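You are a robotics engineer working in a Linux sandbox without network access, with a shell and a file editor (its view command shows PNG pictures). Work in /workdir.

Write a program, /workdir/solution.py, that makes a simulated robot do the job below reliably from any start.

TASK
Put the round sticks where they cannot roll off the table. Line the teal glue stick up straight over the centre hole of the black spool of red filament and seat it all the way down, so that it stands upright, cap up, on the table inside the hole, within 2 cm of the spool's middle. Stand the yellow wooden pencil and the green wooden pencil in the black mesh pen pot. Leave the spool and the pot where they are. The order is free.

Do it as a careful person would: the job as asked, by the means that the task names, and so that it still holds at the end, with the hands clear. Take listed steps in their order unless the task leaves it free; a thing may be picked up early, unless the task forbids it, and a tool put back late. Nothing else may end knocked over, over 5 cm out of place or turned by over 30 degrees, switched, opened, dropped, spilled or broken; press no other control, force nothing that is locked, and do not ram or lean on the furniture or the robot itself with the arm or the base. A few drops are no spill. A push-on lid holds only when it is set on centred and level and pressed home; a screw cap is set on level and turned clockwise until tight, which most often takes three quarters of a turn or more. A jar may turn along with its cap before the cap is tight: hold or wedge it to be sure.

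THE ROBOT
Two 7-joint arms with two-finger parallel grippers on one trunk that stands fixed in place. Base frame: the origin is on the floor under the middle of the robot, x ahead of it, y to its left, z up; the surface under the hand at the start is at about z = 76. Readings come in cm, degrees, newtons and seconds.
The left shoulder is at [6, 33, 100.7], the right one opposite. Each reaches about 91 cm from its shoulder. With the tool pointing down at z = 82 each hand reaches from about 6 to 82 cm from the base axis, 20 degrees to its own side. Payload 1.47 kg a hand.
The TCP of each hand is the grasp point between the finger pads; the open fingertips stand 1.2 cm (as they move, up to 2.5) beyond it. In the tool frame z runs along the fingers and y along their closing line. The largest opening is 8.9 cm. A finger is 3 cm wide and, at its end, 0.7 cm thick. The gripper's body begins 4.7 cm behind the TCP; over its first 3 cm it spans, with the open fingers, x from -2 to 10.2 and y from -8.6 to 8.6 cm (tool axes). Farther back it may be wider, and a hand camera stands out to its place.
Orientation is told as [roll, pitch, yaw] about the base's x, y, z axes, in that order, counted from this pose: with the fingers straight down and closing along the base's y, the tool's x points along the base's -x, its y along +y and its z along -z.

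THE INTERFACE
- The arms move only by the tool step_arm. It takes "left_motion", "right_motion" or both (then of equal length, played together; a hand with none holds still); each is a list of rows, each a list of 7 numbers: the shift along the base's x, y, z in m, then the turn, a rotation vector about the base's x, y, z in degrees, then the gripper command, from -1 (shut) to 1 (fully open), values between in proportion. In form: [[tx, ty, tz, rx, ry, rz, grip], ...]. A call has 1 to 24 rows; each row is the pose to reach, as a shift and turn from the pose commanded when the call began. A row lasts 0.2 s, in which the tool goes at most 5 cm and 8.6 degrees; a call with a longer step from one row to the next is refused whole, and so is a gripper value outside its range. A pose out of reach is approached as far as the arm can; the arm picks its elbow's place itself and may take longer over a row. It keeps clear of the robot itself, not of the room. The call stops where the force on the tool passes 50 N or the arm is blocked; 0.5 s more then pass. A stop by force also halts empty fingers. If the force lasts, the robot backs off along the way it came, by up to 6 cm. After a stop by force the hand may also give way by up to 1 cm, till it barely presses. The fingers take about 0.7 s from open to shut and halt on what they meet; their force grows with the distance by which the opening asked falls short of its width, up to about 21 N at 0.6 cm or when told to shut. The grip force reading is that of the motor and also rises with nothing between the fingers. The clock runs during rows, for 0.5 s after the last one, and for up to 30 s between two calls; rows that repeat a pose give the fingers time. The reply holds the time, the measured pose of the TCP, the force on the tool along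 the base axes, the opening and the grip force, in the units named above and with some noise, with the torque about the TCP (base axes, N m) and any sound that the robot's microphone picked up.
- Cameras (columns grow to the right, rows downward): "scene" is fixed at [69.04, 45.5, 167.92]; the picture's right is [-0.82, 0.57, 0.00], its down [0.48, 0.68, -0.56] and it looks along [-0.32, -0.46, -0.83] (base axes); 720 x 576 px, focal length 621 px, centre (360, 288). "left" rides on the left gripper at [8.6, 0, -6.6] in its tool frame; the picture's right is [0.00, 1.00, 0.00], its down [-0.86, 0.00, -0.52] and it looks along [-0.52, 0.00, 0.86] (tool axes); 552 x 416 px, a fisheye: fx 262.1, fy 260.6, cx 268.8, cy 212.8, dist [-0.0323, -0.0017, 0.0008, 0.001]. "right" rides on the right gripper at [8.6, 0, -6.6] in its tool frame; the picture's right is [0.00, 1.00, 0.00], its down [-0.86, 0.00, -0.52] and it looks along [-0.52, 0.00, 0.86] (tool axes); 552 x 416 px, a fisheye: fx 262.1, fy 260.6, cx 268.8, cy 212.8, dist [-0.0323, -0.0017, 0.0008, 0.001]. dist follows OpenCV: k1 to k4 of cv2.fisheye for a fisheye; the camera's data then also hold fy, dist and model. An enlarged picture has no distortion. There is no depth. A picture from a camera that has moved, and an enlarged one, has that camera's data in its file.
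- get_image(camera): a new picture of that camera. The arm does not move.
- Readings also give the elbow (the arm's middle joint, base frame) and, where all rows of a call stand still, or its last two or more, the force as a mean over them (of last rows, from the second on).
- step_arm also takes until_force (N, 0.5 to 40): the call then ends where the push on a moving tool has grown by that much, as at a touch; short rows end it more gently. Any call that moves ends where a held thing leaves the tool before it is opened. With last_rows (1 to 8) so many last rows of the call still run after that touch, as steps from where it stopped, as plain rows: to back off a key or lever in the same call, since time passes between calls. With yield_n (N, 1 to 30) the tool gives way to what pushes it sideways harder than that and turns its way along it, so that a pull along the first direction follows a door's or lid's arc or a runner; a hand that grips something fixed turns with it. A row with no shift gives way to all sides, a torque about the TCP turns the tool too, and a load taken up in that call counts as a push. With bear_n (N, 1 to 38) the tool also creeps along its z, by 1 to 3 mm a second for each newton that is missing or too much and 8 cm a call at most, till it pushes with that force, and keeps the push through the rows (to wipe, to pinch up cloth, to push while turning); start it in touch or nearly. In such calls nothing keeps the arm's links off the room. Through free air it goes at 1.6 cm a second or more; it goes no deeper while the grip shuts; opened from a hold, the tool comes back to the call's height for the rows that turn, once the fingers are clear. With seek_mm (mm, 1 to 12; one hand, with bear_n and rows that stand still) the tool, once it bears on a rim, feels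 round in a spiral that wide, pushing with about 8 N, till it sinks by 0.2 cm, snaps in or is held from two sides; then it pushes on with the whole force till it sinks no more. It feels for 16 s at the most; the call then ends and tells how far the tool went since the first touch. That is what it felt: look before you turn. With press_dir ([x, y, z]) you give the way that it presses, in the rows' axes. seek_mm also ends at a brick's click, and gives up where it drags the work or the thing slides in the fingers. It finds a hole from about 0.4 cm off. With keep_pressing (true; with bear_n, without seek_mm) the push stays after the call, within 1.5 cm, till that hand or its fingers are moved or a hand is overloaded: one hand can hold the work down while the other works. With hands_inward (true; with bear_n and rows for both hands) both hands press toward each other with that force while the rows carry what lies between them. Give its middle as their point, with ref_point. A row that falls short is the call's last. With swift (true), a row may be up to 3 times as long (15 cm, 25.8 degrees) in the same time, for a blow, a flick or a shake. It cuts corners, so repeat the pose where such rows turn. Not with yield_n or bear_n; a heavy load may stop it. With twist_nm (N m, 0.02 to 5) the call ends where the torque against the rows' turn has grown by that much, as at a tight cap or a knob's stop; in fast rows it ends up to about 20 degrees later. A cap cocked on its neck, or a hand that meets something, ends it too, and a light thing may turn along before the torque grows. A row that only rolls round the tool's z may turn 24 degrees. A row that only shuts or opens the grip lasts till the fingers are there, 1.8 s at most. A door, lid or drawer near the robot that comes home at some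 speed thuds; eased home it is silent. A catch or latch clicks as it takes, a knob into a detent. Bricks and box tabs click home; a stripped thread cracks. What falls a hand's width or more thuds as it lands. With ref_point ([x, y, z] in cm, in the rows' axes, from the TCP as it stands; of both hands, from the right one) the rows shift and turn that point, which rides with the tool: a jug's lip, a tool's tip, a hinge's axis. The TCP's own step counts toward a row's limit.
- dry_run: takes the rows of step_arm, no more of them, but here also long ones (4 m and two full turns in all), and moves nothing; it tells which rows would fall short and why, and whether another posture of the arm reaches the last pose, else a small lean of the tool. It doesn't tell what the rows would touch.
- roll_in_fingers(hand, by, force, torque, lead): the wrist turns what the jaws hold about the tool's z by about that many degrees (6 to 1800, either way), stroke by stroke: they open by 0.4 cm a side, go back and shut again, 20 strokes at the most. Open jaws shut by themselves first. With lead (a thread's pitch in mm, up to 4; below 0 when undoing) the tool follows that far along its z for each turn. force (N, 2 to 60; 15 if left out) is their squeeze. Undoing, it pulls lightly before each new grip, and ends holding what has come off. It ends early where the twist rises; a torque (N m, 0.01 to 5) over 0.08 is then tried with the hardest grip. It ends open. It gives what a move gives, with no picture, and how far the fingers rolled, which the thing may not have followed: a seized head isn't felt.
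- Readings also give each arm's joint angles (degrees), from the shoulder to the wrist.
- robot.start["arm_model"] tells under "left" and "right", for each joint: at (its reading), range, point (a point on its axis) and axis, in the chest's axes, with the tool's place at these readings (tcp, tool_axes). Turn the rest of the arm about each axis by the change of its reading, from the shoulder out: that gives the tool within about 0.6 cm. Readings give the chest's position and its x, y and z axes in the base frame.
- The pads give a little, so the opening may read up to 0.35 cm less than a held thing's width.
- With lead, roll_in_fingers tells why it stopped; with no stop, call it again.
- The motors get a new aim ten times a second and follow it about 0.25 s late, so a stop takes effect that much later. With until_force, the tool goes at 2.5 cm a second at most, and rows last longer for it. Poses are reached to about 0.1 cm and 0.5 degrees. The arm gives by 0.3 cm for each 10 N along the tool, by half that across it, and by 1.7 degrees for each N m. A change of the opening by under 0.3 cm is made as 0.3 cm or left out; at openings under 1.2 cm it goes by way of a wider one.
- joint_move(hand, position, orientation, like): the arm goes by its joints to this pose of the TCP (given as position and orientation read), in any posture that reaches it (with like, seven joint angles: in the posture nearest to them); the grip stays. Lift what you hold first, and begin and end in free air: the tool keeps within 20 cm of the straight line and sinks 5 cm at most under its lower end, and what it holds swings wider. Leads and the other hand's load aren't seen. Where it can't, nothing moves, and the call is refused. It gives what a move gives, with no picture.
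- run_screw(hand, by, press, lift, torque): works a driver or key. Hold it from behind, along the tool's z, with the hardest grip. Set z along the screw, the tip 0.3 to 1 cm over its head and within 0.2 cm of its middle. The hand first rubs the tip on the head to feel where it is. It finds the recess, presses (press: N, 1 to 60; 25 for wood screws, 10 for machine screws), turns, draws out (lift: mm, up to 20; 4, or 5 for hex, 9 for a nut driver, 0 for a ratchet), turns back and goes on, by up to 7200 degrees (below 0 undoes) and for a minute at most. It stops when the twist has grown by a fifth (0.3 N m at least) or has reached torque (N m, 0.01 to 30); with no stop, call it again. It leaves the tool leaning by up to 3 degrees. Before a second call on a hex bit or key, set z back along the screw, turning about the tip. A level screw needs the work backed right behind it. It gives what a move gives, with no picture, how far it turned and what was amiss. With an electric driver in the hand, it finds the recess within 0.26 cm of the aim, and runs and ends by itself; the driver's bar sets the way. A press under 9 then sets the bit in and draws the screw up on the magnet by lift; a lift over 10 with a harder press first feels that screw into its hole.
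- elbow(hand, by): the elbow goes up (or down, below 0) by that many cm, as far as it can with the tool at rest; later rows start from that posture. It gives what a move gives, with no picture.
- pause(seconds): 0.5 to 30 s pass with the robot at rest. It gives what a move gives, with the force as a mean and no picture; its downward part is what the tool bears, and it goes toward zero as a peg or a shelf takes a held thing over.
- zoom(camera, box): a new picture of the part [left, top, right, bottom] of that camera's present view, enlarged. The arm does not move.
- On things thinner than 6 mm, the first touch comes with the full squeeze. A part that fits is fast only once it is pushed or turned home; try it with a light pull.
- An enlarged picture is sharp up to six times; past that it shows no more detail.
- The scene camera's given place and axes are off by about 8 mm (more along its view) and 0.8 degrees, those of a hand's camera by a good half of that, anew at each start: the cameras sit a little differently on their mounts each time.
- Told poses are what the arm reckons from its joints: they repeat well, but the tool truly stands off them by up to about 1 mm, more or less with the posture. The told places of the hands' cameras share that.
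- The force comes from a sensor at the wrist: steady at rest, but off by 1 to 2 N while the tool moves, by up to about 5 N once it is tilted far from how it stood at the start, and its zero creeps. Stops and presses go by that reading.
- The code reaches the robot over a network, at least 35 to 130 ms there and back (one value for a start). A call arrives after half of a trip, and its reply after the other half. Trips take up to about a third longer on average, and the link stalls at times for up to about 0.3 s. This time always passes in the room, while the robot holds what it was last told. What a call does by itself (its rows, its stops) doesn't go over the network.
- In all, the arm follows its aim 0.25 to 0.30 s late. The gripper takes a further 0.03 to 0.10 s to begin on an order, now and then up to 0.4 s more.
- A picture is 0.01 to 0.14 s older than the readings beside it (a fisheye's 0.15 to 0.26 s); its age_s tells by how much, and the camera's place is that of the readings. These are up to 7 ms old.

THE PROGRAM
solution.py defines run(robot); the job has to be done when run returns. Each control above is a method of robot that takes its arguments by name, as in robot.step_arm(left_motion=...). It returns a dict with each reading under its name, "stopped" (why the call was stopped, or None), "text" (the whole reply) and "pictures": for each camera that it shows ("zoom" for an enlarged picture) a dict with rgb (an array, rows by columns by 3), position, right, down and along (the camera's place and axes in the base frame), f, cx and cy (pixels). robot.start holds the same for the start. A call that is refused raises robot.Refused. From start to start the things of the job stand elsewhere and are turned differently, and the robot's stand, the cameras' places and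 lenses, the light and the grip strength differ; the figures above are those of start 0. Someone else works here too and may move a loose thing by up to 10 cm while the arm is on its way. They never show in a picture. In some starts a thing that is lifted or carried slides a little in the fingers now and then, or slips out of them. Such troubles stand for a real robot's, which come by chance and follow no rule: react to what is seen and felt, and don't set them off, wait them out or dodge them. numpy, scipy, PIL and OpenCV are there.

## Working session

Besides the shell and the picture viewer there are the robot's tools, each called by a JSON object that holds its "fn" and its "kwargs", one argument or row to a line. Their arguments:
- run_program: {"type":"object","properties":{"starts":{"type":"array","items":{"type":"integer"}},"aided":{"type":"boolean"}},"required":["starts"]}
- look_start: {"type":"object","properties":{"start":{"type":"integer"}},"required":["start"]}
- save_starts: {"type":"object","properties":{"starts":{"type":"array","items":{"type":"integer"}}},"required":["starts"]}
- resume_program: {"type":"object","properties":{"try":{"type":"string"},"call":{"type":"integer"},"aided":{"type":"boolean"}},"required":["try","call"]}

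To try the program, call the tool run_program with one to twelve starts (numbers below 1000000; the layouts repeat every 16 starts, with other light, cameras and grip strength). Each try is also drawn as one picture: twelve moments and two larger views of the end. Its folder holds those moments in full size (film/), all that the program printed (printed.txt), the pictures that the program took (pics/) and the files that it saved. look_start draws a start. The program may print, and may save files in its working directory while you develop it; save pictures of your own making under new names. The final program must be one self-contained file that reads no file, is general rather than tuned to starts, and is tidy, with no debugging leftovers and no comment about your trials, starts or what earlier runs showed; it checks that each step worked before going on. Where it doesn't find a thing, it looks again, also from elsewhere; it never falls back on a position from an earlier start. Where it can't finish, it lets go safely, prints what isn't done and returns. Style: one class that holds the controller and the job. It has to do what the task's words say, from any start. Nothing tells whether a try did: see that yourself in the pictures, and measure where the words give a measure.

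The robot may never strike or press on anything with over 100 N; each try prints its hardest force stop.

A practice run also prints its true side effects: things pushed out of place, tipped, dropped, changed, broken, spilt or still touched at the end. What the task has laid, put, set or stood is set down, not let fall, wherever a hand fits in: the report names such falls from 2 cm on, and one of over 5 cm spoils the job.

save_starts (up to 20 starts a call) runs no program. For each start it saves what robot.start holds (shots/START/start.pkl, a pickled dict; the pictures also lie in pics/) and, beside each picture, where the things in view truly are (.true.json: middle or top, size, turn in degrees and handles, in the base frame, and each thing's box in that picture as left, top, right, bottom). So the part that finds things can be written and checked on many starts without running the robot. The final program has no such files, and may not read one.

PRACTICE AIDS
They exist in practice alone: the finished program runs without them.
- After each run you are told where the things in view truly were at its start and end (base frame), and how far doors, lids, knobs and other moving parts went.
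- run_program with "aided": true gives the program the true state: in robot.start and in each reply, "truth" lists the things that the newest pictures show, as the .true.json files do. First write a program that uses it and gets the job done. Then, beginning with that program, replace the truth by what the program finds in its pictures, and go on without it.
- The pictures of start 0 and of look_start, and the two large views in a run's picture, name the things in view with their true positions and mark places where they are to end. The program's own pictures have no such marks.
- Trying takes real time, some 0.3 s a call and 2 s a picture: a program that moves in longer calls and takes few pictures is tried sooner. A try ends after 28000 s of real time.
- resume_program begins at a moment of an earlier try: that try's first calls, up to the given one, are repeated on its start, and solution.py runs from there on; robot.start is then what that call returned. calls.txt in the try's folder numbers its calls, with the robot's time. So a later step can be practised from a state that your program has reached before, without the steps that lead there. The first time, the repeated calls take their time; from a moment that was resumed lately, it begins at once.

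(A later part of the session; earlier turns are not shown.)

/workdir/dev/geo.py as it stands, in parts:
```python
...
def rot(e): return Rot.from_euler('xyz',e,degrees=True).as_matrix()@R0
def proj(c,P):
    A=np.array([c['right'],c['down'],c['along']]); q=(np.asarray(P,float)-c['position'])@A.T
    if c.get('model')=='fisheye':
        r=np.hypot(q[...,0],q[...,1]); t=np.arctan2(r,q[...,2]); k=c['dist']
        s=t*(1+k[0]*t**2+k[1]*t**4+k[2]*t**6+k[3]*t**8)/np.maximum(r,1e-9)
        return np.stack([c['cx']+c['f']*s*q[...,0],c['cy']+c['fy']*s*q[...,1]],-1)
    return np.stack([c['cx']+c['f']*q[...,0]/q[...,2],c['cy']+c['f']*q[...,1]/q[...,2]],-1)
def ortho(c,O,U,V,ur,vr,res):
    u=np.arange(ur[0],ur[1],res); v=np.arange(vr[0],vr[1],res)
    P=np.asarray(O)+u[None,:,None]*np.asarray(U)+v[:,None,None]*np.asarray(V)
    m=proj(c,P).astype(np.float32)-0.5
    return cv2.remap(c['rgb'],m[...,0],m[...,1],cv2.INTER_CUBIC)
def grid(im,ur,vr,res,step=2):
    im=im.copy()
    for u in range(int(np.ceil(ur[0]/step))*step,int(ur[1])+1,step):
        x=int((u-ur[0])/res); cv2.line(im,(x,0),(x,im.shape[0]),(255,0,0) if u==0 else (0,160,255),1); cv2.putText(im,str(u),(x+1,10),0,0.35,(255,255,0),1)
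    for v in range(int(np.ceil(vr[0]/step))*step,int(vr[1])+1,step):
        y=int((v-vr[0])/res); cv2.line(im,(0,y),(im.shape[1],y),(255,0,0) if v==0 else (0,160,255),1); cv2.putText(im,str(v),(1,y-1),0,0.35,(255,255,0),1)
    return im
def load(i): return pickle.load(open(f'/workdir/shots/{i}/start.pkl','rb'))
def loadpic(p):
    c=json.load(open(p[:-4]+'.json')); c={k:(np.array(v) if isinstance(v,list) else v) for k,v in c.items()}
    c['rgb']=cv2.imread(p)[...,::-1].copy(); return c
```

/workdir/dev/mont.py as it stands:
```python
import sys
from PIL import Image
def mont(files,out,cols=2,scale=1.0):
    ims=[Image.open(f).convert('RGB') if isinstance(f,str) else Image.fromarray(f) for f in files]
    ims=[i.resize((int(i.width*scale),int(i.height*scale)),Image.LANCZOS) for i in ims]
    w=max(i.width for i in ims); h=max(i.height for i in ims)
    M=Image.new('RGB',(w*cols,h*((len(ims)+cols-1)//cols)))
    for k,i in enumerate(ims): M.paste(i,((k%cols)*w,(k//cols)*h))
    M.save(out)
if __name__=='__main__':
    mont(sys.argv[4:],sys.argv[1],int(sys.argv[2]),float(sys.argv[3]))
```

View /tmp/a.png

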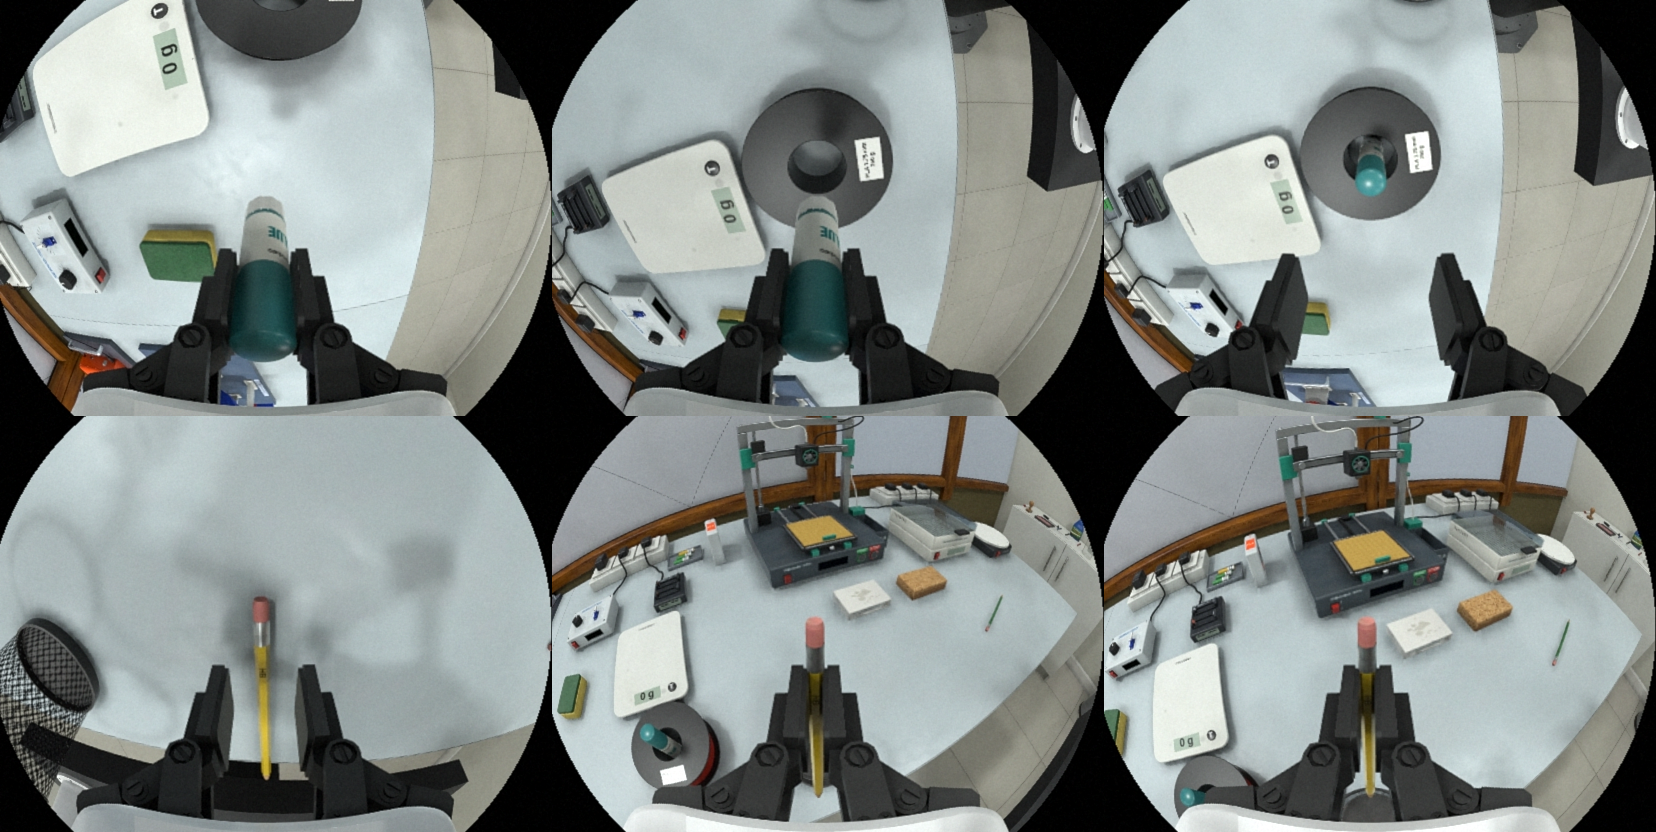

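```bash
cd /workdir/runs/004_start2/pics; python3 /workdir/dev/mont.py /tmp/c.png 2 1 057_right.png 103_left.png 119_left.png 120_right.png
```

```text
(no output)
```

View /tmp/c.png

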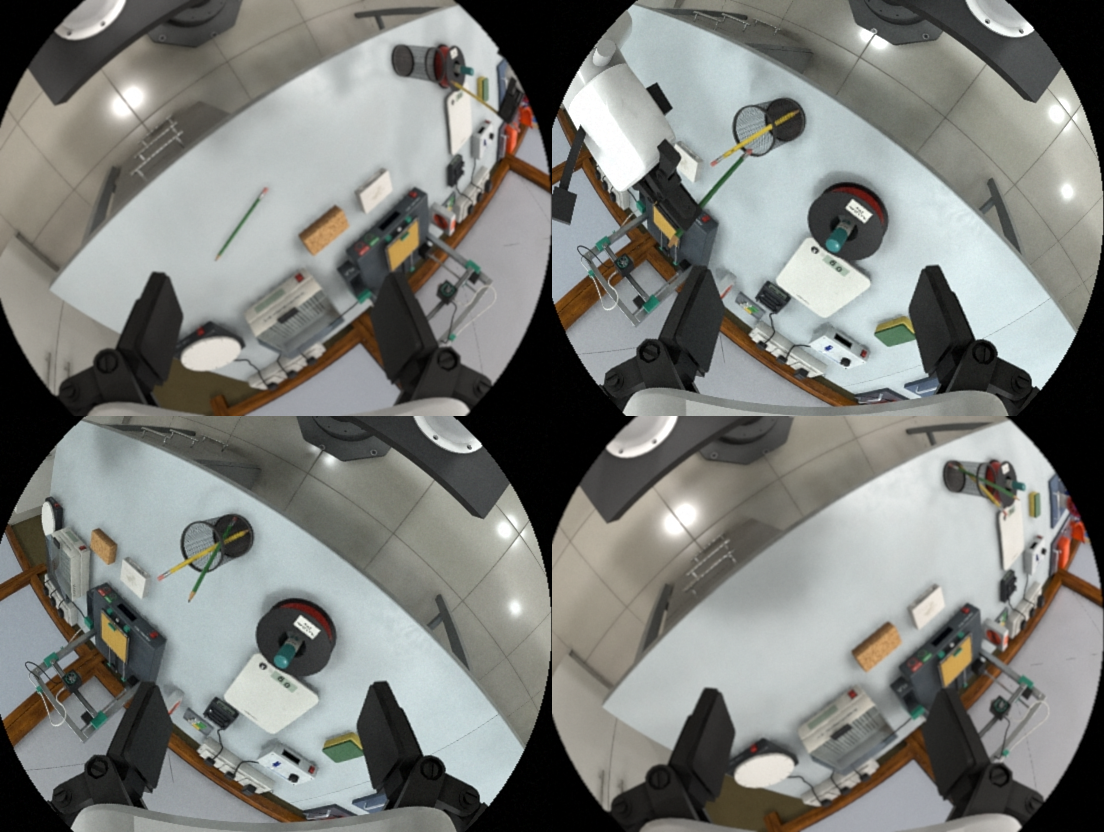

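```bash
cd /workdir/dev; cat > t_fing.py <<'EOF'
from geo import *; from mont import mont
ims=[]
def nominal(c):
    c=dict(c); a=np.radians(31.08); c['position']=np.array([8.65,0,-6.6]); c['right']=np.array([0,1.,0]); c['down']=np.array([-np.cos(a),0,-np.sin(a)]); c['along']=np.array([-np.sin(a),0,np.cos(a)]); return c
for f in ['004_start2/pics/006_left.png','004_start4/pics/006_left.png','004_start3/pics/006_left.png']:
    c=nominal(loadpic('/workdir/runs/'+f)); S=4
    im=cv2.resize(np.clip((c['rgb']/255.)**0.6*255,0,255).astype(np.uint8),None,fx=S,fy=S,interpolation=cv2.INTER_CUBIC)
    for s in (-1,1):
        pts=np.array([[1.5,5.15,-1],[1.5,5.15,1.2],[1.5,4.45,1.2],[-1.5,4.45,1.2],[-1.5,4.45,-2.5]])*[1,s,1]
        for a,b in zip(pts,pts[1:]):
            for q in proj(c,np.linspace(a,b,8)): cv2.circle(im,(int(q[0]*S),int(q[1]*S)),2,(255,0,0),-1)
    ims.append(np.hstack([im[245*S:370*S,100*S:190*S],im[245*S:370*S,345*S:435*S]]))
mont(ims,'/tmp/a.png',3,0.72)
for i in range(0,16,3):
    s=load(i)
    for h in ('left','right'):
        c=s['pictures'][h]; R=rot(s[h+'_orientation']); print(np.round(R.T@(c['position']-s[h+'_position']),2),np.round(R.T@c['along'],4),c['f'],c['fy'],c['cx'],c['cy'],c['dist'])
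EOF
python3 t_fing.py
```

```text
[ 8.7   0.05 -6.6 ] [-5.163e-01  2.000e-04  8.564e-01] 262.1 260.6 268.8 212.8 [-0.0323 -0.0017  0.0008  0.001 ]
[ 8.64 -0.02 -6.62] [-0.5162  0.0009  0.8565] 262.1 260.6 268.8 212.8 [-0.0323 -0.0017  0.0008  0.001 ]
[ 8.54  0.   -6.61] [-5.172e-01  2.000e-04  8.558e-01] 262.1 260.6 268.8 212.8 [-0.0323 -0.0017  0.0008  0.001 ]
[ 8.62 -0.04 -6.64] [-5.177e-01 -2.000e-04  8.555e-01] 262.1 260.6 268.8 212.8 [-0.0323 -0.0017  0.0008  0.001 ]
[ 8.64 -0.08 -6.61] [-5.166e-01  1.000e-04  8.562e-01] 262.1 260.6 268.8 212.8 [-0.0323 -0.0017  0.0008  0.001 ]
[ 8.67 -0.03 -6.65] [-5.165e-01 -3.000e-04  8.563e-01] 262.1 260.6 268.8 212.8 [-0.0323 -0.0017  0.0008  0.001 ]
[ 8.64 -0.07 -6.6 ] [-0.5172  0.      0.8559] 262.1 260.6 268.8 212.8 [-0.0323 -0.0017  0.0008  0.001 ]
[ 8.67 -0.02 -6.62] [-5.164e-01  5.000e-04  8.563e-01] 262.1 260.6 268.8 212.8 [-0.0323 -0.0017  0.0008  0.001 ]
[ 8.58  0.01 -6.62] [-0.5165 -0.0015  0.8563] 262.1 260.6 268.8 212.8 [-0.0323 -0.0017  0.0008  0.001 ]
[ 8.61  0.   -6.63] [-5.157e-01 -1.000e-04  8.567e-01] 262.1 260.6 268.8 212.8 [-0.0323 -0.0017  0.0008  0.001 ]
[ 8.63  0.06 -6.58] [-0.5157 -0.0011  0.8567] 262.1 260.6 268.8 212.8 [-0.0323 -0.0017  0.0008  0.001 ]
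[ 8.63  0.02 -6.61] [-5.157e-01 -2.000e-04  8.568e-01] 262.1 260.6 268.8 212.8 [-0.0323 -0.0017  0.0008  0.001 ]
```

View /tmp/a.png

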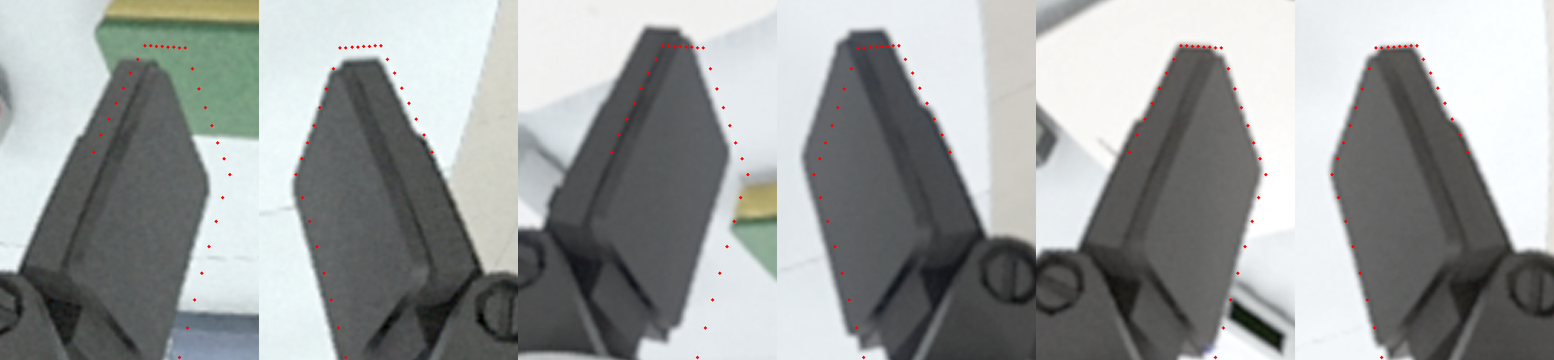

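```bash
cd /workdir/dev; cat > t_dim.py <<'EOF'
from geo import *; from mont import mont
import glob
P='/workdir/runs/002_start0/pics/'
ims=[]
c=loadpic(P+'011_left.png'); c2=loadpic(P+'048_left.png')
g=np.array([39.6,13.2,76]); d=g-c['position']; n=np.array([-d[1],d[0],0]); n/=np.linalg.norm(n)
s=load(5)['pictures']['scene']; g=np.array([44.7,2.2,76]); d=g-s['position']; n=np.array([-d[1],d[0],0]); n/=np.linalg.norm(n)
ims.append(grid(ortho(s,g,n,[0,0,-1],(-4,4),(-14,3),0.04),(-4,4),(-14,3),0.04,1))
ims.append(grid(ortho(loadpic(P+'006_left.png'),[56.5,7.6,80.4],[0,1,0],[1,0,0],(-8.5,8.5),(-8.5,8.5),0.04),(-8.5,8.5),(-8.5,8.5),0.04,1))
for z in (85.7,76.5): ims.append(grid(ortho(loadpic(P+'052_right.png'),[57.3,-23.2,z],[0,1,0],[1,0,0],(-5,5),(-8.5,8.5),0.04),(-5,5),(-8.5,8.5),0.04,1))
u=np.array([np.cos(np.radians(-6)),np.sin(np.radians(-6)),0])
ims.append(grid(ortho(loadpic(P+'006_left.png'),[48.1,29,76.4],[-u[1],u[0],0],u,(-3,3),(-10.6,10.6),0.05),(-3,3),(-10.6,10.6),0.05,1))
cv2.imwrite('/tmp/a.png',np.hstack([i[:424] for i in ims])[...,::-1])
EOF
python3 t_dim.py
```

```text
(no output)
```

View /tmp/a.png

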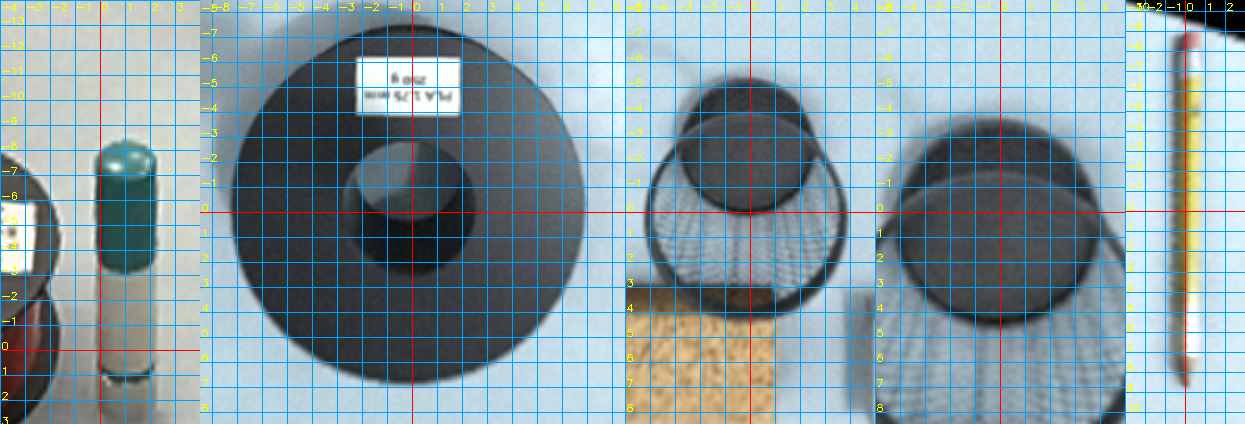

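```bash
cd /workdir/dev; cat > t_col.py <<'EOF'
from geo import *
def truth(i):
    seen={}
    for c in ('scene','left','right'):
        for t in json.load(open(f'/workdir/shots/{i}/pics/000_{c}.true.json'))['things']:
            if 'centre' in t: seen[(t['name'],tuple(t['centre']))]=t
    ts=list(seen.values()); pens=sorted([t for t in ts if t['name']=='pencil'],key=lambda t:-t['centre'][1])
    o={'yellow':pens[0],'green':pens[1]}
    for t in ts:
        if t['name'] in('glue stick','pen pot','filament spool'): o[{'glue stick':'glue','pen pot':'pot','filament spool':'spool'}[t['name']]]=t
    return o
if __name__=='__main__':
  for i in range(16):
    s=load(i); T=truth(i); line=f'{i:2d} '
    for name,h in (('yellow','left'),('green','right'),('green','left'),('glue','left')):
        c=s['pictures'][h]; t=T[name]; p=np.array(t['centre'])
        if name=='glue': im=ortho(c,p+[0,0,3],[1,0,0],[0,1,0],(-1.5,1.5),(-1.5,1.5),.1).astype(float); f=im[...,1]+im[...,2]-2*im[...,0]; px=np.median(im[f>np.percentile(f,50)],0)
        else:
            a=np.radians(t['yaw']); u=np.array([np.cos(a),np.sin(a),0]); im=ortho(c,p,u,[-u[1],u[0],0],(-5,5),(-1.5,1.5),.1).astype(float).mean(1)
            f=im[:,1]-im[:,2] if name=='yellow' else im[:,1]-np.maximum(im[:,0],im[:,2]); px=im[f.argmax()]
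        line+=f'{name[:2]} {px.astype(int)} '
    im=ortho(s['pictures']['left'],[50,10,76],[1,0,0],[0,1,0],(-8,8),(-30,30),.5); print(line,'table',np.median(im.reshape(-1,3),0).astype(int))
EOF
python3 t_col.py
```

```text
 0 ye [217 209 129] gr [ 81 121 102] gr [ 86 119 106] gl [ 75 152 158]  table [197 220 229]
 1 ye [241 202  68] gr [ 79 104  78] gr [147 151 151] gl [ 58  99 100]  table [212 216 218]
 2 ye [205 187  88] gr [ 95 128  99] gr [ 84 113  94] gl [ 80 147 145]  table [194 208 209]
 3 ye [230 202  87] gr [ 82 123  81] gr [ 63 102  67] gl [ 88 164 166]  table [201 209 212]
 4 ye [218 198 103] gr [ 79 114  90] gr [ 94 120 105] gl [ 89 160 165]  table [210 219 225]
 5 ye [217 190  89] gr [60 96 60] gr [53 80 51] gl [ 74 143 137]  table [187 191 183]
 6 ye [185 169  83] gr [57 86 64] gr [72 98 88] gl [ 75 144 150]  table [186 204 214]
 7 ye [201 181 112] gr [ 71 105  78] gr [ 89 110 101] gl [ 80 146 151]  table [190 201 209]
 8 ye [239 211  98] gr [ 63 108  73] gr [58 90 68] gl [ 80 149 156]  table [216 226 235]
 9 ye [199 175  80] gr [ 57 102  59] gr [70 95 71] gl [ 69 123 118]  table [180 187 181]
10 ye [207 184  74] gr [62 98 67] gr [59 91 68] gl [ 71 137 139]  table [204 219 221]
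11 ye [251 230 109] gr [ 69 118  80] gr [ 61 101  65] gl [ 88 155 156]  table [234 244 246]
12 ye [236 211  83] gr [52 90 59] gr [47 77 56] gl [ 49  98 102]  table [195 209 216]
13 ye [202 185  98] gr [ 64 106  76] gr [ 93 121 113] gl [ 78 145 157]  table [196 214 230]
14 ye [217 189  97] gr [60 98 57] gr [72 88 65] gl [ 73 130 123]  table [209 208 198]
15 ye [207 190  84] gr [ 74 121  89] gr [51 88 66] gl [ 71 144 155]  table [178 195 210]
```

```bash
cd /workdir/dev; cat > main.py <<'EOF'
"""Seats the glue stick in the filament spool and stands both pencils in the pen pot.

Lengths are in cm and angles in degrees, in the base frame unless a name says "tool".
A pose is [x, y, z, roll, pitch, yaw] of a TCP; its yaw is not wrapped, so that it also tells
which way round the wrist gets there. A stick is [x, y, z of its middle, unit axis], the axis
pointing from the end that is to be on top to its foot.
"""
import itertools

import cv2
import numpy as np
from scipy.spatial.transform import Rotation

TABLE = 76.0
AREA = np.array([[28.0, -64.0], [84.0, 64.0]])      # where things are looked for
SIDE = {"left": 1, "right": -1}
SHOULDER = {"left": np.array([6.0, 33.0]), "right": np.array([6.0, -33.0])}
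REST = {hand: np.array([35.0, 30.0 * side, 112.0, -22.0 * side, 0.0, 8.0 * side])
        for hand, side in SIDE.items()}
CAMERA_ON_TOOL = np.array([8.62, 0.0, -6.61])
WIDE_OPEN = 8.89
UP = np.array([0.0, 0.0, 1.0])

HOLDERS = {
    "spool": {"radius": 7.0, "bore": 2.6, "floor": TABLE, "top": TABLE + 4.4},
    "pot": {"radius": 4.0, "bore": 3.7, "floor": TABLE + 0.4, "top": TABLE + 9.8},
}
# parts: (colour, from, to along the axis, weight), the most telling one first.
# holds: distances of the grip from the top end. gaps: openings on the way to the grip.
PENCIL = {"length": 17.2, "radius": 0.38, "holder": "pot", "holds": (3.8, 2.6), "gaps": (3.0, 1.8)}
STICKS = {
    "glue stick": {"length": 9.7, "radius": 1.22, "holder": "spool", "holds": (2.9, 2.0), "gaps": (6.0, 4.0),
                   "parts": (("teal", -4.7, -0.95, 0.8), ("pale", -0.6, 4.6, 0.2))},
    "yellow pencil": {**PENCIL, "parts": (("yellow", -6.7, 6.7, 1.0),)},
    "green pencil": {**PENCIL, "parts": (("green", -6.7, 6.7, 1.0),)},
}
SEEN = 0.3                                          # least match that counts as a sighting


class StickTidier:
    """Controls both arms and does the job: one hand works while the other one watches."""

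    def __init__(self, robot):
        self.robot = robot
        self.state = robot.start
        self.random = np.random.default_rng(0)
        self.grip = {hand: 1.0 for hand in SIDE}
        self.yaw = {hand: 0.0 for hand in SIDE}
        self.mount_error = {hand: np.zeros(4) for hand in SIDE}
        self.rest_joints = {}
        self.holders = {}
        self.sticks = {}
        self.clutter = np.zeros((0, 2))

    # ------------------------------------------------------------------ geometry

    @staticmethod
    def unit(vectors):
        return vectors / np.maximum(np.linalg.norm(vectors, axis=-1, keepdims=True), 1e-9)

    @staticmethod
    def heading(degrees):
        """Level unit vectors with these bearings."""
        angle = np.radians(degrees)
        return np.stack([np.cos(angle), np.sin(angle), 0.0 * angle], -1)

    @staticmethod
    def bearing(vector):
        return np.degrees(np.arctan2(vector[..., 1], vector[..., 0]))

    @staticmethod
    def tool_axes(pose):
        """The tool's axes as columns, for one pose or several."""
        return Rotation.from_euler("xyz", pose[..., 3:], degrees=True).as_matrix() * [-1.0, 1.0, -1.0]

    @staticmethod
    def finger_reach(gap):
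        """How far the fingertips stand beyond the TCP; they swing forward on 5.5 cm links."""
        return np.sqrt(5.5 ** 2 - (gap / 2 - 0.9) ** 2) - 3.0

    def ring(self, count):
        return self.heading(np.arange(count) * 360.0 / count)

    @staticmethod
    def table_grid(step, height):
        x, y = np.meshgrid(*(np.arange(low, high, step) for low, high in AREA.T), indexing="ij")
        return np.stack([x, y, np.full_like(x, height)], -1)

    def climb(self, score, start, spread, rounds=6, count=120):
        """Improves start by a shrinking random search along the rows of spread."""
        best = start
        for shrink in 0.6 ** np.arange(rounds):
            trials = best + shrink * self.random.standard_normal((count, len(spread))) @ spread
            trials[0] = best
            scores = score(trials)
            elite = trials[np.argsort(scores)[-count // 15:]]
            choice = np.array([elite.mean(0), elite[-1]])
            middle, top = score(choice)
            best = choice[0] if middle > top - 0.01 else choice[1]
        return best

    # ------------------------------------------------------------------ cameras

    def make_view(self, hand, picture):
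        """A hand camera's picture with its corrected place and its colour maps."""
        axes = np.array([picture["right"], picture["down"], picture["along"]], float)
        shift, roll = self.mount_error[hand][:3], self.mount_error[hand][3]
        view = {"origin": picture["position"] + shift @ axes,
                "axes": Rotation.from_euler("z", roll, degrees=True).as_matrix() @ axes,
                "focal": np.array([picture["f"], picture["fy"]]),
                "centre": np.array([picture["cx"], picture["cy"]]) - 0.5,
                "lens": np.r_[picture["dist"][::-1], 1.0],
                "rgb": cv2.GaussianBlur(picture["rgb"].astype(np.float32), (0, 0), 0.6)}
        seen = self.sample(view, "rgb", self.table_grid(1.0, TABLE)[8:36]).reshape(-1, 3)
        seen = seen[seen.min(1) > 80]
        table = np.median(seen, 0) if len(seen) > 50 else np.full(3, 200.0)
        red, green, blue = np.moveaxis(view["rgb"] / table.astype(np.float32), -1, 0)
        bright = np.maximum(np.maximum(red, green), blue)
        scale = bright + 0.15
        yellow = np.minimum(red, green) - blue - 2.0 * np.maximum(0.8 * red - green, 0)
        teal = np.minimum(green, blue) - red - 0.7 * np.abs(green - blue)
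        view["yellow"] = np.clip((yellow / scale - 0.06) / 0.22, 0, 1)
        view["green"] = np.clip(((green - np.maximum(red, blue)) / scale - 0.03) / 0.15, 0, 1)
        view["teal"] = np.clip((teal / scale - 0.06) / 0.15, 0, 1)
        view["pale"] = np.clip(((red - blue) / scale - 0.02) / 0.05, 0, 1) * (bright > 0.3)
        view["light"] = np.log((red + green + blue) / 3 + 0.05)
        view["dark"] = np.clip((0.7 - bright) / 0.2, 0, 1) * (bright > 0.03)
        tint = (bright - np.minimum(np.minimum(red, green), blue)) / scale
        view["bare"] = ((tint < 0.055) & (bright > 0.5)).astype(np.float32)
        return view

    @staticmethod
    def project(view, points):
        local = (points - view["origin"]) @ view["axes"].T
        off_axis = np.maximum(np.hypot(local[..., 0], local[..., 1]), 1e-6)
        angle = np.minimum(np.arctan2(off_axis, local[..., 2]), 1.5)
        stretch = angle * np.polyval(view["lens"], angle * angle) / off_axis
        return local[..., :2] * stretch[..., None] * view["focal"] + view["centre"]

    def sample(self, view, layer, points):
        """The values of one of a view's maps where these points appear; 0 outside the picture."""
        pixels = self.project(view, points).astype(np.float32).reshape(len(points), -1, 2)
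        values = cv2.remap(view[layer], pixels, None, cv2.INTER_LINEAR)
        return values.reshape(points.shape[:-1] + view[layer].shape[2:])

    @staticmethod
    def raise_to(view, point, heights):
        """The points at these heights that appear where the given one does."""
        ray = point - view["origin"]
        return view["origin"] + ray * ((heights - view["origin"][2]) / ray[2])[:, None]

    def look(self):
        return [self.make_view(hand, self.robot.get_image(camera=hand)["pictures"][hand]) for hand in SIDE]

    def calibrate(self, hand, pictures):
        """Finds how a camera sits on its mount from the outline of its own open fingers."""
        view = self.make_view(hand, pictures[-1])
        grey = np.max([picture["rgb"].mean(2) for picture in pictures], 0).astype(np.float32)
        view["grey"] = cv2.GaussianBlur(np.sqrt(np.minimum(grey, 200) / 200), (0, 0), 0.7)
        view["axes"] = np.array([pictures[-1][key] for key in ("right", "down", "along")], float)
        axes = self.tool_axes(self.pose(hand))
        view["origin"], view["axes"] = CAMERA_ON_TOOL, view["axes"] @ axes
        inner, tip = WIDE_OPEN / 2, self.finger_reach(WIDE_OPEN)
        edges = [([1.5, inner + 0.7, -0.5], [1.5, inner + 0.7, tip - 0.1], [0, 1, 0]),
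                 ([1.5, inner + 0.65, tip], [1.5, inner + 0.2, tip], [0, 0, 1]),
                 ([1.2, inner, tip], [-1.2, inner, tip], [0, -1, 0]),
                 ([-1.5, inner, tip - 0.4], [-1.5, inner, -1.8], [0, -1, 0])]
        pairs = np.array([[point + 0.07 * np.array(outward), point - 0.07 * np.array(outward)]
                          for start, end, outward in edges for point in np.linspace(start, end, 6)])
        pairs = np.concatenate([pairs, pairs * [1, -1, 1]])
        local = (pairs - view["origin"]) @ view["axes"].T
        camera = {**view, "origin": np.zeros(3), "axes": np.eye(3)}

        def score(errors):
            turns = Rotation.from_euler("z", errors[:, 3:], degrees=True).as_matrix()
            points = np.einsum("nij,nkpj->nkpi", turns, local - errors[:, None, None, :3])
            grey = self.sample(camera, "grey", points)
            contrast = (grey[..., 0] - grey[..., 1]) * (grey[..., 1] < 0.75)
            return 10 * contrast.mean(1) - 0.02 * errors[:, 3] ** 2

        steps = np.arange(-1.0, 1.01, 0.1)
        grid = np.array(list(itertools.product(steps, steps, steps, [0.0])))
        self.mount_error[hand] = self.climb(score, grid[np.argmax(score(grid))], np.diag([0.08, 0.08, 0.15, 0.4]),
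                                            rounds=7, count=300)

    # ------------------------------------------------------------------ finding things

    @staticmethod
    def blend(views, matches, points):
        """The mean of several views' matches, in which the nearer cameras count for more."""
        weights = [1 / np.linalg.norm(points - view["origin"], axis=-1) for view in views]
        return np.average(matches, axis=0, weights=weights)

    def holder_match(self, view, name, centres, slack):
        """How well the outline of the spool or the pot, standing at each centre, fits a view."""
        radius, top = HOLDERS[name]["radius"], HOLDERS[name]["top"] - TABLE
        ring = self.ring(32)
        facing = ((view["origin"] - centres) @ ring.T > radius)[..., None]

        def light(distance, height):
            return self.sample(view, "light", centres[:, None] + distance * ring + height * UP)

        def outline(height):
            level = np.where(facing, 0.1, height)
            return np.mean([np.clip(light(radius + width, level) - light(radius - width, level), -0.3, 1)
                            for width in (0.15 + slack, 0.4 + slack)], (0, 2))

        if name == "spool":
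            face = self.sample(view, "dark", centres[:, None] + np.r_[3.6 * ring, 5.8 * ring] + top * UP)
            return 1.3 * outline(top) * face.mean(1)
        face = self.sample(view, "dark", centres[:, None] + np.r_[1.2 * ring[::4], 3.0 * ring[::2]] + 0.4 * UP)
        wire = np.min([light(radius - 0.13 + shift, top - 0.1) for shift in {-slack, 0, slack}], 0)
        beside = (light(radius + 0.35 + slack, top - 0.1) + light(radius - 0.6 - slack, top - 0.1)) / 2
        rim = np.clip((beside - wire) / 0.5, -0.3, 1).mean(1)
        return 1.3 * np.sqrt(np.maximum(outline(0.7), 0) * np.maximum(rim, 0)) * face.mean(1)

    def find_holder(self, name, views):
        """The middle of the foot of the spool or the pot, or None."""
        def score(centres, slack=0.0):
            return self.blend(views, [self.holder_match(view, name, centres, slack) for view in views], centres)

        grid = self.table_grid(0.5, TABLE)
        spots = self.ring(8) * 0.65 * HOLDERS[name]["radius"]
        spots[:, 2] = HOLDERS[name]["top"] - TABLE if name == "spool" else 0.4
        dark = np.max([self.sample(view, "dark", grid[:, :, None] + spots).mean(2) for view in views], 0)
        centres = grid[dark > 0.6][:30000]
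        if not len(centres):
            return None
        best = self.climb(score, centres[np.argmax(score(centres, 0.25))], 0.3 * np.eye(3)[:2], count=60)
        match = max(self.holder_match(view, name, best[None], 0.0)[0] for view in views)
        return best if match > 1.5 * SEEN else None

    def stick_match(self, view, name, sticks):
        """How well each stick fits a view: its colours on it, and none beside it or past its ends."""
        radius = STICKS[name]["radius"]
        middle, axis = sticks[:, None, :3], self.unit(sticks[:, None, 3:])
        total = 0.0
        for colour, start, end, weight in STICKS[name]["parts"]:
            points = middle + axis * np.linspace(start, end, 2 * int((end - start) / 3) + 7)[:, None]
            rays = points - view["origin"]
            distance = np.linalg.norm(rays, axis=-1, keepdims=True)
            margin = 0.12 + 1.5 * distance / view["focal"][0]
            across = self.unit(np.cross(axis, rays))
            on = np.mean([self.sample(view, colour, points + share * radius * across)
                          for share in (-0.7, 0, 0.7)], 0)
            beside = np.maximum(*(self.sample(view, colour, points + sign * (radius + margin) * across)
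                                  for sign in (-1, 1)))
            ends = np.s_[:, [0, -1]]
            rays = rays[ends] / distance[ends]
            outward = np.cross(rays, across[ends]) * np.array([[-1], [1]])
            edge = points[ends] + outward * radius * np.abs(np.sum(rays * axis, -1, keepdims=True))
            inside, outside = (self.sample(view, colour, edge + sign * outward * margin[ends]) for sign in (-1, 1))
            total += weight * (0.8 * (on - beside)[:, 1:-1].mean(1) + 0.2 * (inside - outside).mean(1))
        return total

    def stick_score(self, name, views, sticks):
        return self.blend(views, [self.stick_match(view, name, sticks) for view in views], sticks[:, :3])

    def patches(self, view, name):
        """The largest patches of a stick's colour, as the two ends of each in the table's plane."""
        step, grid = 0.25, self.table_grid(0.25, TABLE)
        colour = self.sample(view, STICKS[name]["parts"][0][0], grid)
        if STICKS[name]["holder"] == "pot":
            colour = cv2.morphologyEx(colour, cv2.MORPH_TOPHAT, np.ones((int(2.75 / step),) * 2, np.uint8))
        count, labels = cv2.connectedComponents(cv2.dilate((colour > 0.35).astype(np.uint8), np.ones((3, 3))))
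        mass = np.bincount(labels.ravel(), (colour * (colour > 0.35)).ravel(), count)
        found = []
        for label in np.argsort(-mass)[:5]:
            if mass[label] * step ** 2 > 0.6:
                points = grid[(labels == label) & (colour > 0.35)]
                centre = points.mean(0)
                along = np.linalg.svd(points - centre, full_matrices=False)[2][0]
                found.append(centre + np.outer(np.percentile((points - centre) @ along, [1, 99]), along))
        return found

    def pencil_guesses(self, name, views):
        """Sets of (possible poses, ways they may be adjusted, handicap): lying, in the pot, anyhow."""
        spec = STICKS[name]
        half, level = spec["parts"][0][2], TABLE + spec["radius"]
        heights = level + np.arange(0, 16, 0.7)
        lying, loose = [], []
        for view in views:
            for ends in self.patches(view, name):
                first, second = (self.raise_to(view, end, heights) for end in ends)
                axis = self.unit(second[0] - first[0])
                lying += [np.r_[(first[0] + second[0]) / 2 + shift * axis, axis] for shift in np.arange(-5, 5.1, 0.5)]
                first, second = np.repeat(first, len(heights), 0), np.tile(second, (len(heights), 1))
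                fits = np.abs(np.linalg.norm(second - first, axis=1) - 1.5 * half) < 0.65 * half
                first, second = first[fits], second[fits]
                axis = self.unit(second - first)
                loose += [*np.c_[first + half * axis, axis], *np.c_[second - half * axis, axis]]
        guesses = [(lying, np.diag([0.25, 0.25, 0, 0.025, 0.025, 0]), 0.0),
                   (loose, np.diag([0.3] * 3 + [0.04] * 3), 0.1)]
        if "pot" in self.holders:
            pot = HOLDERS["pot"]
            inner = self.holders["pot"] + (pot["bore"] - spec["radius"]) * self.ring(30)
            feet = np.r_[inner, (inner[::3] + self.holders["pot"]) / 2] + (pot["floor"] - TABLE) * UP
            feet, rim = np.repeat(feet, len(inner), 0), np.tile(inner + (pot["top"] - TABLE) * UP, (len(feet), 1))
            axis = self.unit(feet - rim)
            guesses.append((np.c_[feet - spec["length"] / 2 * axis, axis], np.diag([0.2, 0.2, 0.1] + [0.03] * 3), 0.03))
        return guesses

    def glue_guesses(self, name, views):
        """Sets of (possible poses, ways they may be adjusted, handicap): upright, lying, anyhow."""
        spec = STICKS[name]
        cap = np.mean(spec["parts"][0][1:3])
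        level = self.ring(24)
        slanted = np.concatenate([[-UP]] + [level[::2] * np.cos(dip) - UP * np.sin(dip) for dip in (0, 0.5, 1.15)])
        kinds = [([-UP], [spec["length"] / 2 - cap], np.diag([0.3, 0.3, 0, 0, 0, 0]), 0.0),
                 (level, [spec["radius"]], np.diag([0.3, 0.3, 0, 0.08, 0.08, 0]), 0.03),
                 (slanted, np.arange(2.0, 13.0, 0.8), np.diag([0.3] * 3 + [0.08] * 3), 0.1)]
        spots = [(view, ends.mean(0)) for view in views for ends in self.patches(view, name)]
        return [([np.r_[centre - cap * axis, axis] for view, spot in spots
                  for centre in self.raise_to(view, spot, TABLE + np.array(heights)) for axis in axes],
                 spread, handicap) for axes, heights, spread, handicap in kinds]

    def find_stick(self, name, views):
        """The pose of a stick that best fits the views, or None."""
        def score(sticks):
            return self.stick_score(name, views, sticks)

        guess = self.pencil_guesses if STICKS[name]["holder"] == "pot" else self.glue_guesses
        best, best_score = None, 0.0
        for sticks, spread, handicap in guess(name, views):
            sticks = np.reshape(sticks, (-1, 6))[:30000]
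            if len(sticks):
                stick = self.climb(score, sticks[np.argmax(score(sticks))], spread)
                merit = score(stick[None])[0] - handicap
                if merit > best_score:
                    best, best_score = np.r_[stick[:3], self.unit(stick[3:])], merit
        if best is None or max(self.stick_match(view, name, best[None])[0] for view in views) < SEEN:
            return None
        return best

    def pose(self, hand):
        pose = np.r_[self.state[f"{hand}_position"], self.state[f"{hand}_orientation"]]
        pose[5] += 360 * round((self.yaw[hand] - pose[5]) / 360)
        return pose
EOF
cat > t_per.py <<'EOF'
import sys,time,types
from geo import *; from t_col import truth
from main import *
np.set_printoptions(precision=2,suppress=True,linewidth=200)
for i in [int(a) for a in sys.argv[1:]] or range(16):
    s=load(i); T=truth(i); t0=time.time()
    c=StickTidier(types.SimpleNamespace(start=s))
    for h in SIDE: c.calibrate(h,[s['pictures'][h]])
    t1=time.time()
    V=[c.make_view(h,s['pictures'][h]) for h in SIDE]; line=f"{i:2d} "
    for n in HOLDERS:
        p=c.find_holder(n,V)
        if p is None: line+=f'{n} NONE '; continue
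        c.holders[n]=p; m=[c.holder_match(v,n,p[None],0)[0] for v in V]
        line+=f"{n[:2]}{p[:2]-T[n]['centre'][:2] if n in T else p[:2]}({m[0]:.2f},{m[1]:.2f}) "
    t2=time.time()
    for n in STICKS:
        p=c.find_stick(n,V); t=T[n.split()[0]]
        if p is None: line+=f'{n} NONE '; continue
        m=[c.stick_match(v,n,p[None])[0] for v in V]; d=p[:3]-t['centre']
        if n!='glue stick':
            u=c.heading(t['yaw']); d=np.array([d@u,d@np.cross(UP,u),d[2]]); e=f"{(c.bearing(p[3:])-t['yaw']+90)%180-90:.1f}"
        else: e=f'{p[5]:.2f}'
        line+=f"{n[:2]}{d}{e}({m[0]:.2f},{m[1]:.2f}) "
    print(line, f'{t1-t0:.1f} {t2-t1:.1f} {time.time()-t2:.1f}')
    if '-v' in sys.argv[0:1]: print(c.mount_error)
EOF
python3 t_per.py
```

```text
 0 sp[-0.12 -0.05](0.71,0.48) po[-0.3   0.15](0.50,0.54) gl[0.04 0.05 0.05]-1.00(0.79,0.61) ye[ 0.56 -0.18 -0.02]-0.3(0.84,0.11) gr[ 0.49  0.11 -0.02]-0.2(0.32,0.54)  1.8 1.1 1.1
 1 sp[-0.14 -0.49](0.88,0.47) po[-0.18 -0.17](0.78,0.64) gl[-0.03 -0.31  0.05]-1.00(0.85,0.71) ye[ 0.24 -0.23  0.46]0.0(0.93,0.76) gr[-0.45  1.53  1.84]-6.9(0.14,0.70)  1.9 1.1 1.2
 2 sp[-0.1  -0.01](0.77,0.39) po[-0.13  0.06](0.88,0.57) gl[-0.96 -0.88  1.36]-1.00(0.85,0.74) ye[ 0.47 -0.26 -0.02]0.5(0.87,0.88) gr[-1.09  0.07  1.14]2.4(0.34,0.62)  1.5 0.7 1.0
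 3 sp[ 0.11 -0.21](0.70,0.52) po[ 0.02 -0.23](0.00,0.74) gl[ 0.26 -0.08  0.05]-1.00(0.82,0.73) ye[ 0.46  0.12 -0.02]-0.3(0.70,0.20) gr[ 0.62 -0.17 -0.02]-0.4(0.52,0.65)  1.4 1.2 1.1
 4 sp[-0.19 -0.23](0.67,0.53) po[-0.58 -0.2 ](0.72,0.32) gl[-0.25 -0.33  0.05]-1.00(0.87,0.81) ye[ 0.42  0.27 -0.02]-0.3(0.86,0.84) gr[ 0.17  0.28 -0.02]0.3(0.33,0.63)  2.0 1.9 1.4
 5 sp[53.88  5.16](0.69,0.57) po[-0.5   0.14](0.70,0.66) gl[-0.23 -0.11  0.05]-1.00(0.87,0.87) ye[ 0.74 -0.23 -0.02]-0.5(0.90,0.86) gr[ 0.23  0.23 -0.02]0.7(0.78,0.83)  2.0 1.7 1.3
 6 sp[ 0.05 -0.25](0.75,0.41) po[-0.16  0.02](0.46,0.74) gl[-0.05 -0.32  0.05]-1.00(0.86,0.71) ye[ 0.74  0.03 -0.02]0.2(0.85,0.84) gr[ 1.25 -0.04  1.18]1.1(0.29,0.71)  1.2 0.9 0.7
 7 sp[63.63 18.75](0.53,0.44) po[-0.58 -0.11](0.13,0.74) gl[-0.35 -0.06  0.05]-1.00(0.83,0.83) ye[ 0.69  0.09 -0.55]0.5(0.82,0.46) gr[ 1.08 -0.51 -0.02]0.4(0.18,0.73)  1.1 1.1 0.7
 8 sp[61.24 21.46](0.82,0.69) po[-0.35  0.03](0.57,0.85) gl[-0.23 -0.05  0.05]-1.00(0.85,0.86) ye[ 0.75 -0.05 -0.02]0.3(0.89,0.84) gr[ 0.61 -0.19 -0.02]0.1(0.64,0.88)  1.2 1.0 0.8
 9 sp[-0.1  -0.15](0.76,0.72) po[-0.21 -0.05](0.75,0.88) gl[ 0.03 -0.17  0.05]-1.00(0.78,0.83) ye[ 0.51 -0.11 -0.02]-0.1(0.92,0.77) gr[ 0.48  0.15 -0.02]-0.2(0.49,0.90)  1.4 1.3 0.9
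10 sp[-0.36  0.14](0.84,0.49) po[-0.85 -0.36](0.00,0.78) gl[-0.13 -0.02  0.05]-1.00(0.81,0.81) ye[ 0.6   0.26 -0.02]0.5(0.90,0.89) gr[ 0.71 -0.63 -0.02]-0.0(0.51,0.75)  1.3 0.8 0.8
11 sp[-0.06 -0.02](0.87,0.56) po[-0.26  0.02](0.54,0.79) gl[-0.18 -0.09  0.05]-1.00(0.88,0.89) ye[ 0.65  0.01 -0.02]0.2(0.92,0.85) gr[ 0.3   0.12 -0.02]0.2(0.39,0.74)  1.1 1.2 0.7
12 sp[0.52 0.08](1.05,0.05) po[-0.4  -0.38](0.00,0.90) gl[0.51 0.11 0.05]-1.00(0.86,0.65) ye[-0.91 -0.56  6.35]-7.8(0.92,-0.01) gr[ 1.01  0.2  -0.02]-0.6(0.11,0.83)  1.6 1.4 1.0
13 sp[0.07 0.12](0.64,0.67) po[0.04 0.21](0.53,0.63) gl[-0.06 -0.13  0.05]-1.00(0.85,0.75) ye[ 0.66 -0.02 -0.02]0.8(0.89,0.83) gr[ 0.55  0.28 -0.02]0.0(0.24,0.77)  1.8 1.4 1.0
14 sp[73.37 12.8 ](0.61,0.62) po[-0.69  0.03](0.63,0.92) gl[-0.36 -0.19  0.05]-1.00(0.90,0.86) ye[ 1.07 -0.29 -0.02]0.8(0.88,0.58) gr[ 0.4  -0.68 -0.02]0.0(0.37,0.86)  1.6 1.3 1.0
15 sp[-0.1 -0. ](0.86,0.55) po[-0.04  0.1 ](0.89,0.72) gl[ 0.01 -0.08  0.05]-1.00(0.84,0.72) ye[ 0.59  0.   -0.02]0.6(0.92,0.54) gr[ 0.54  0.11 -0.02]0.3(0.79,0.77)  1.8 1.4 1.1
```

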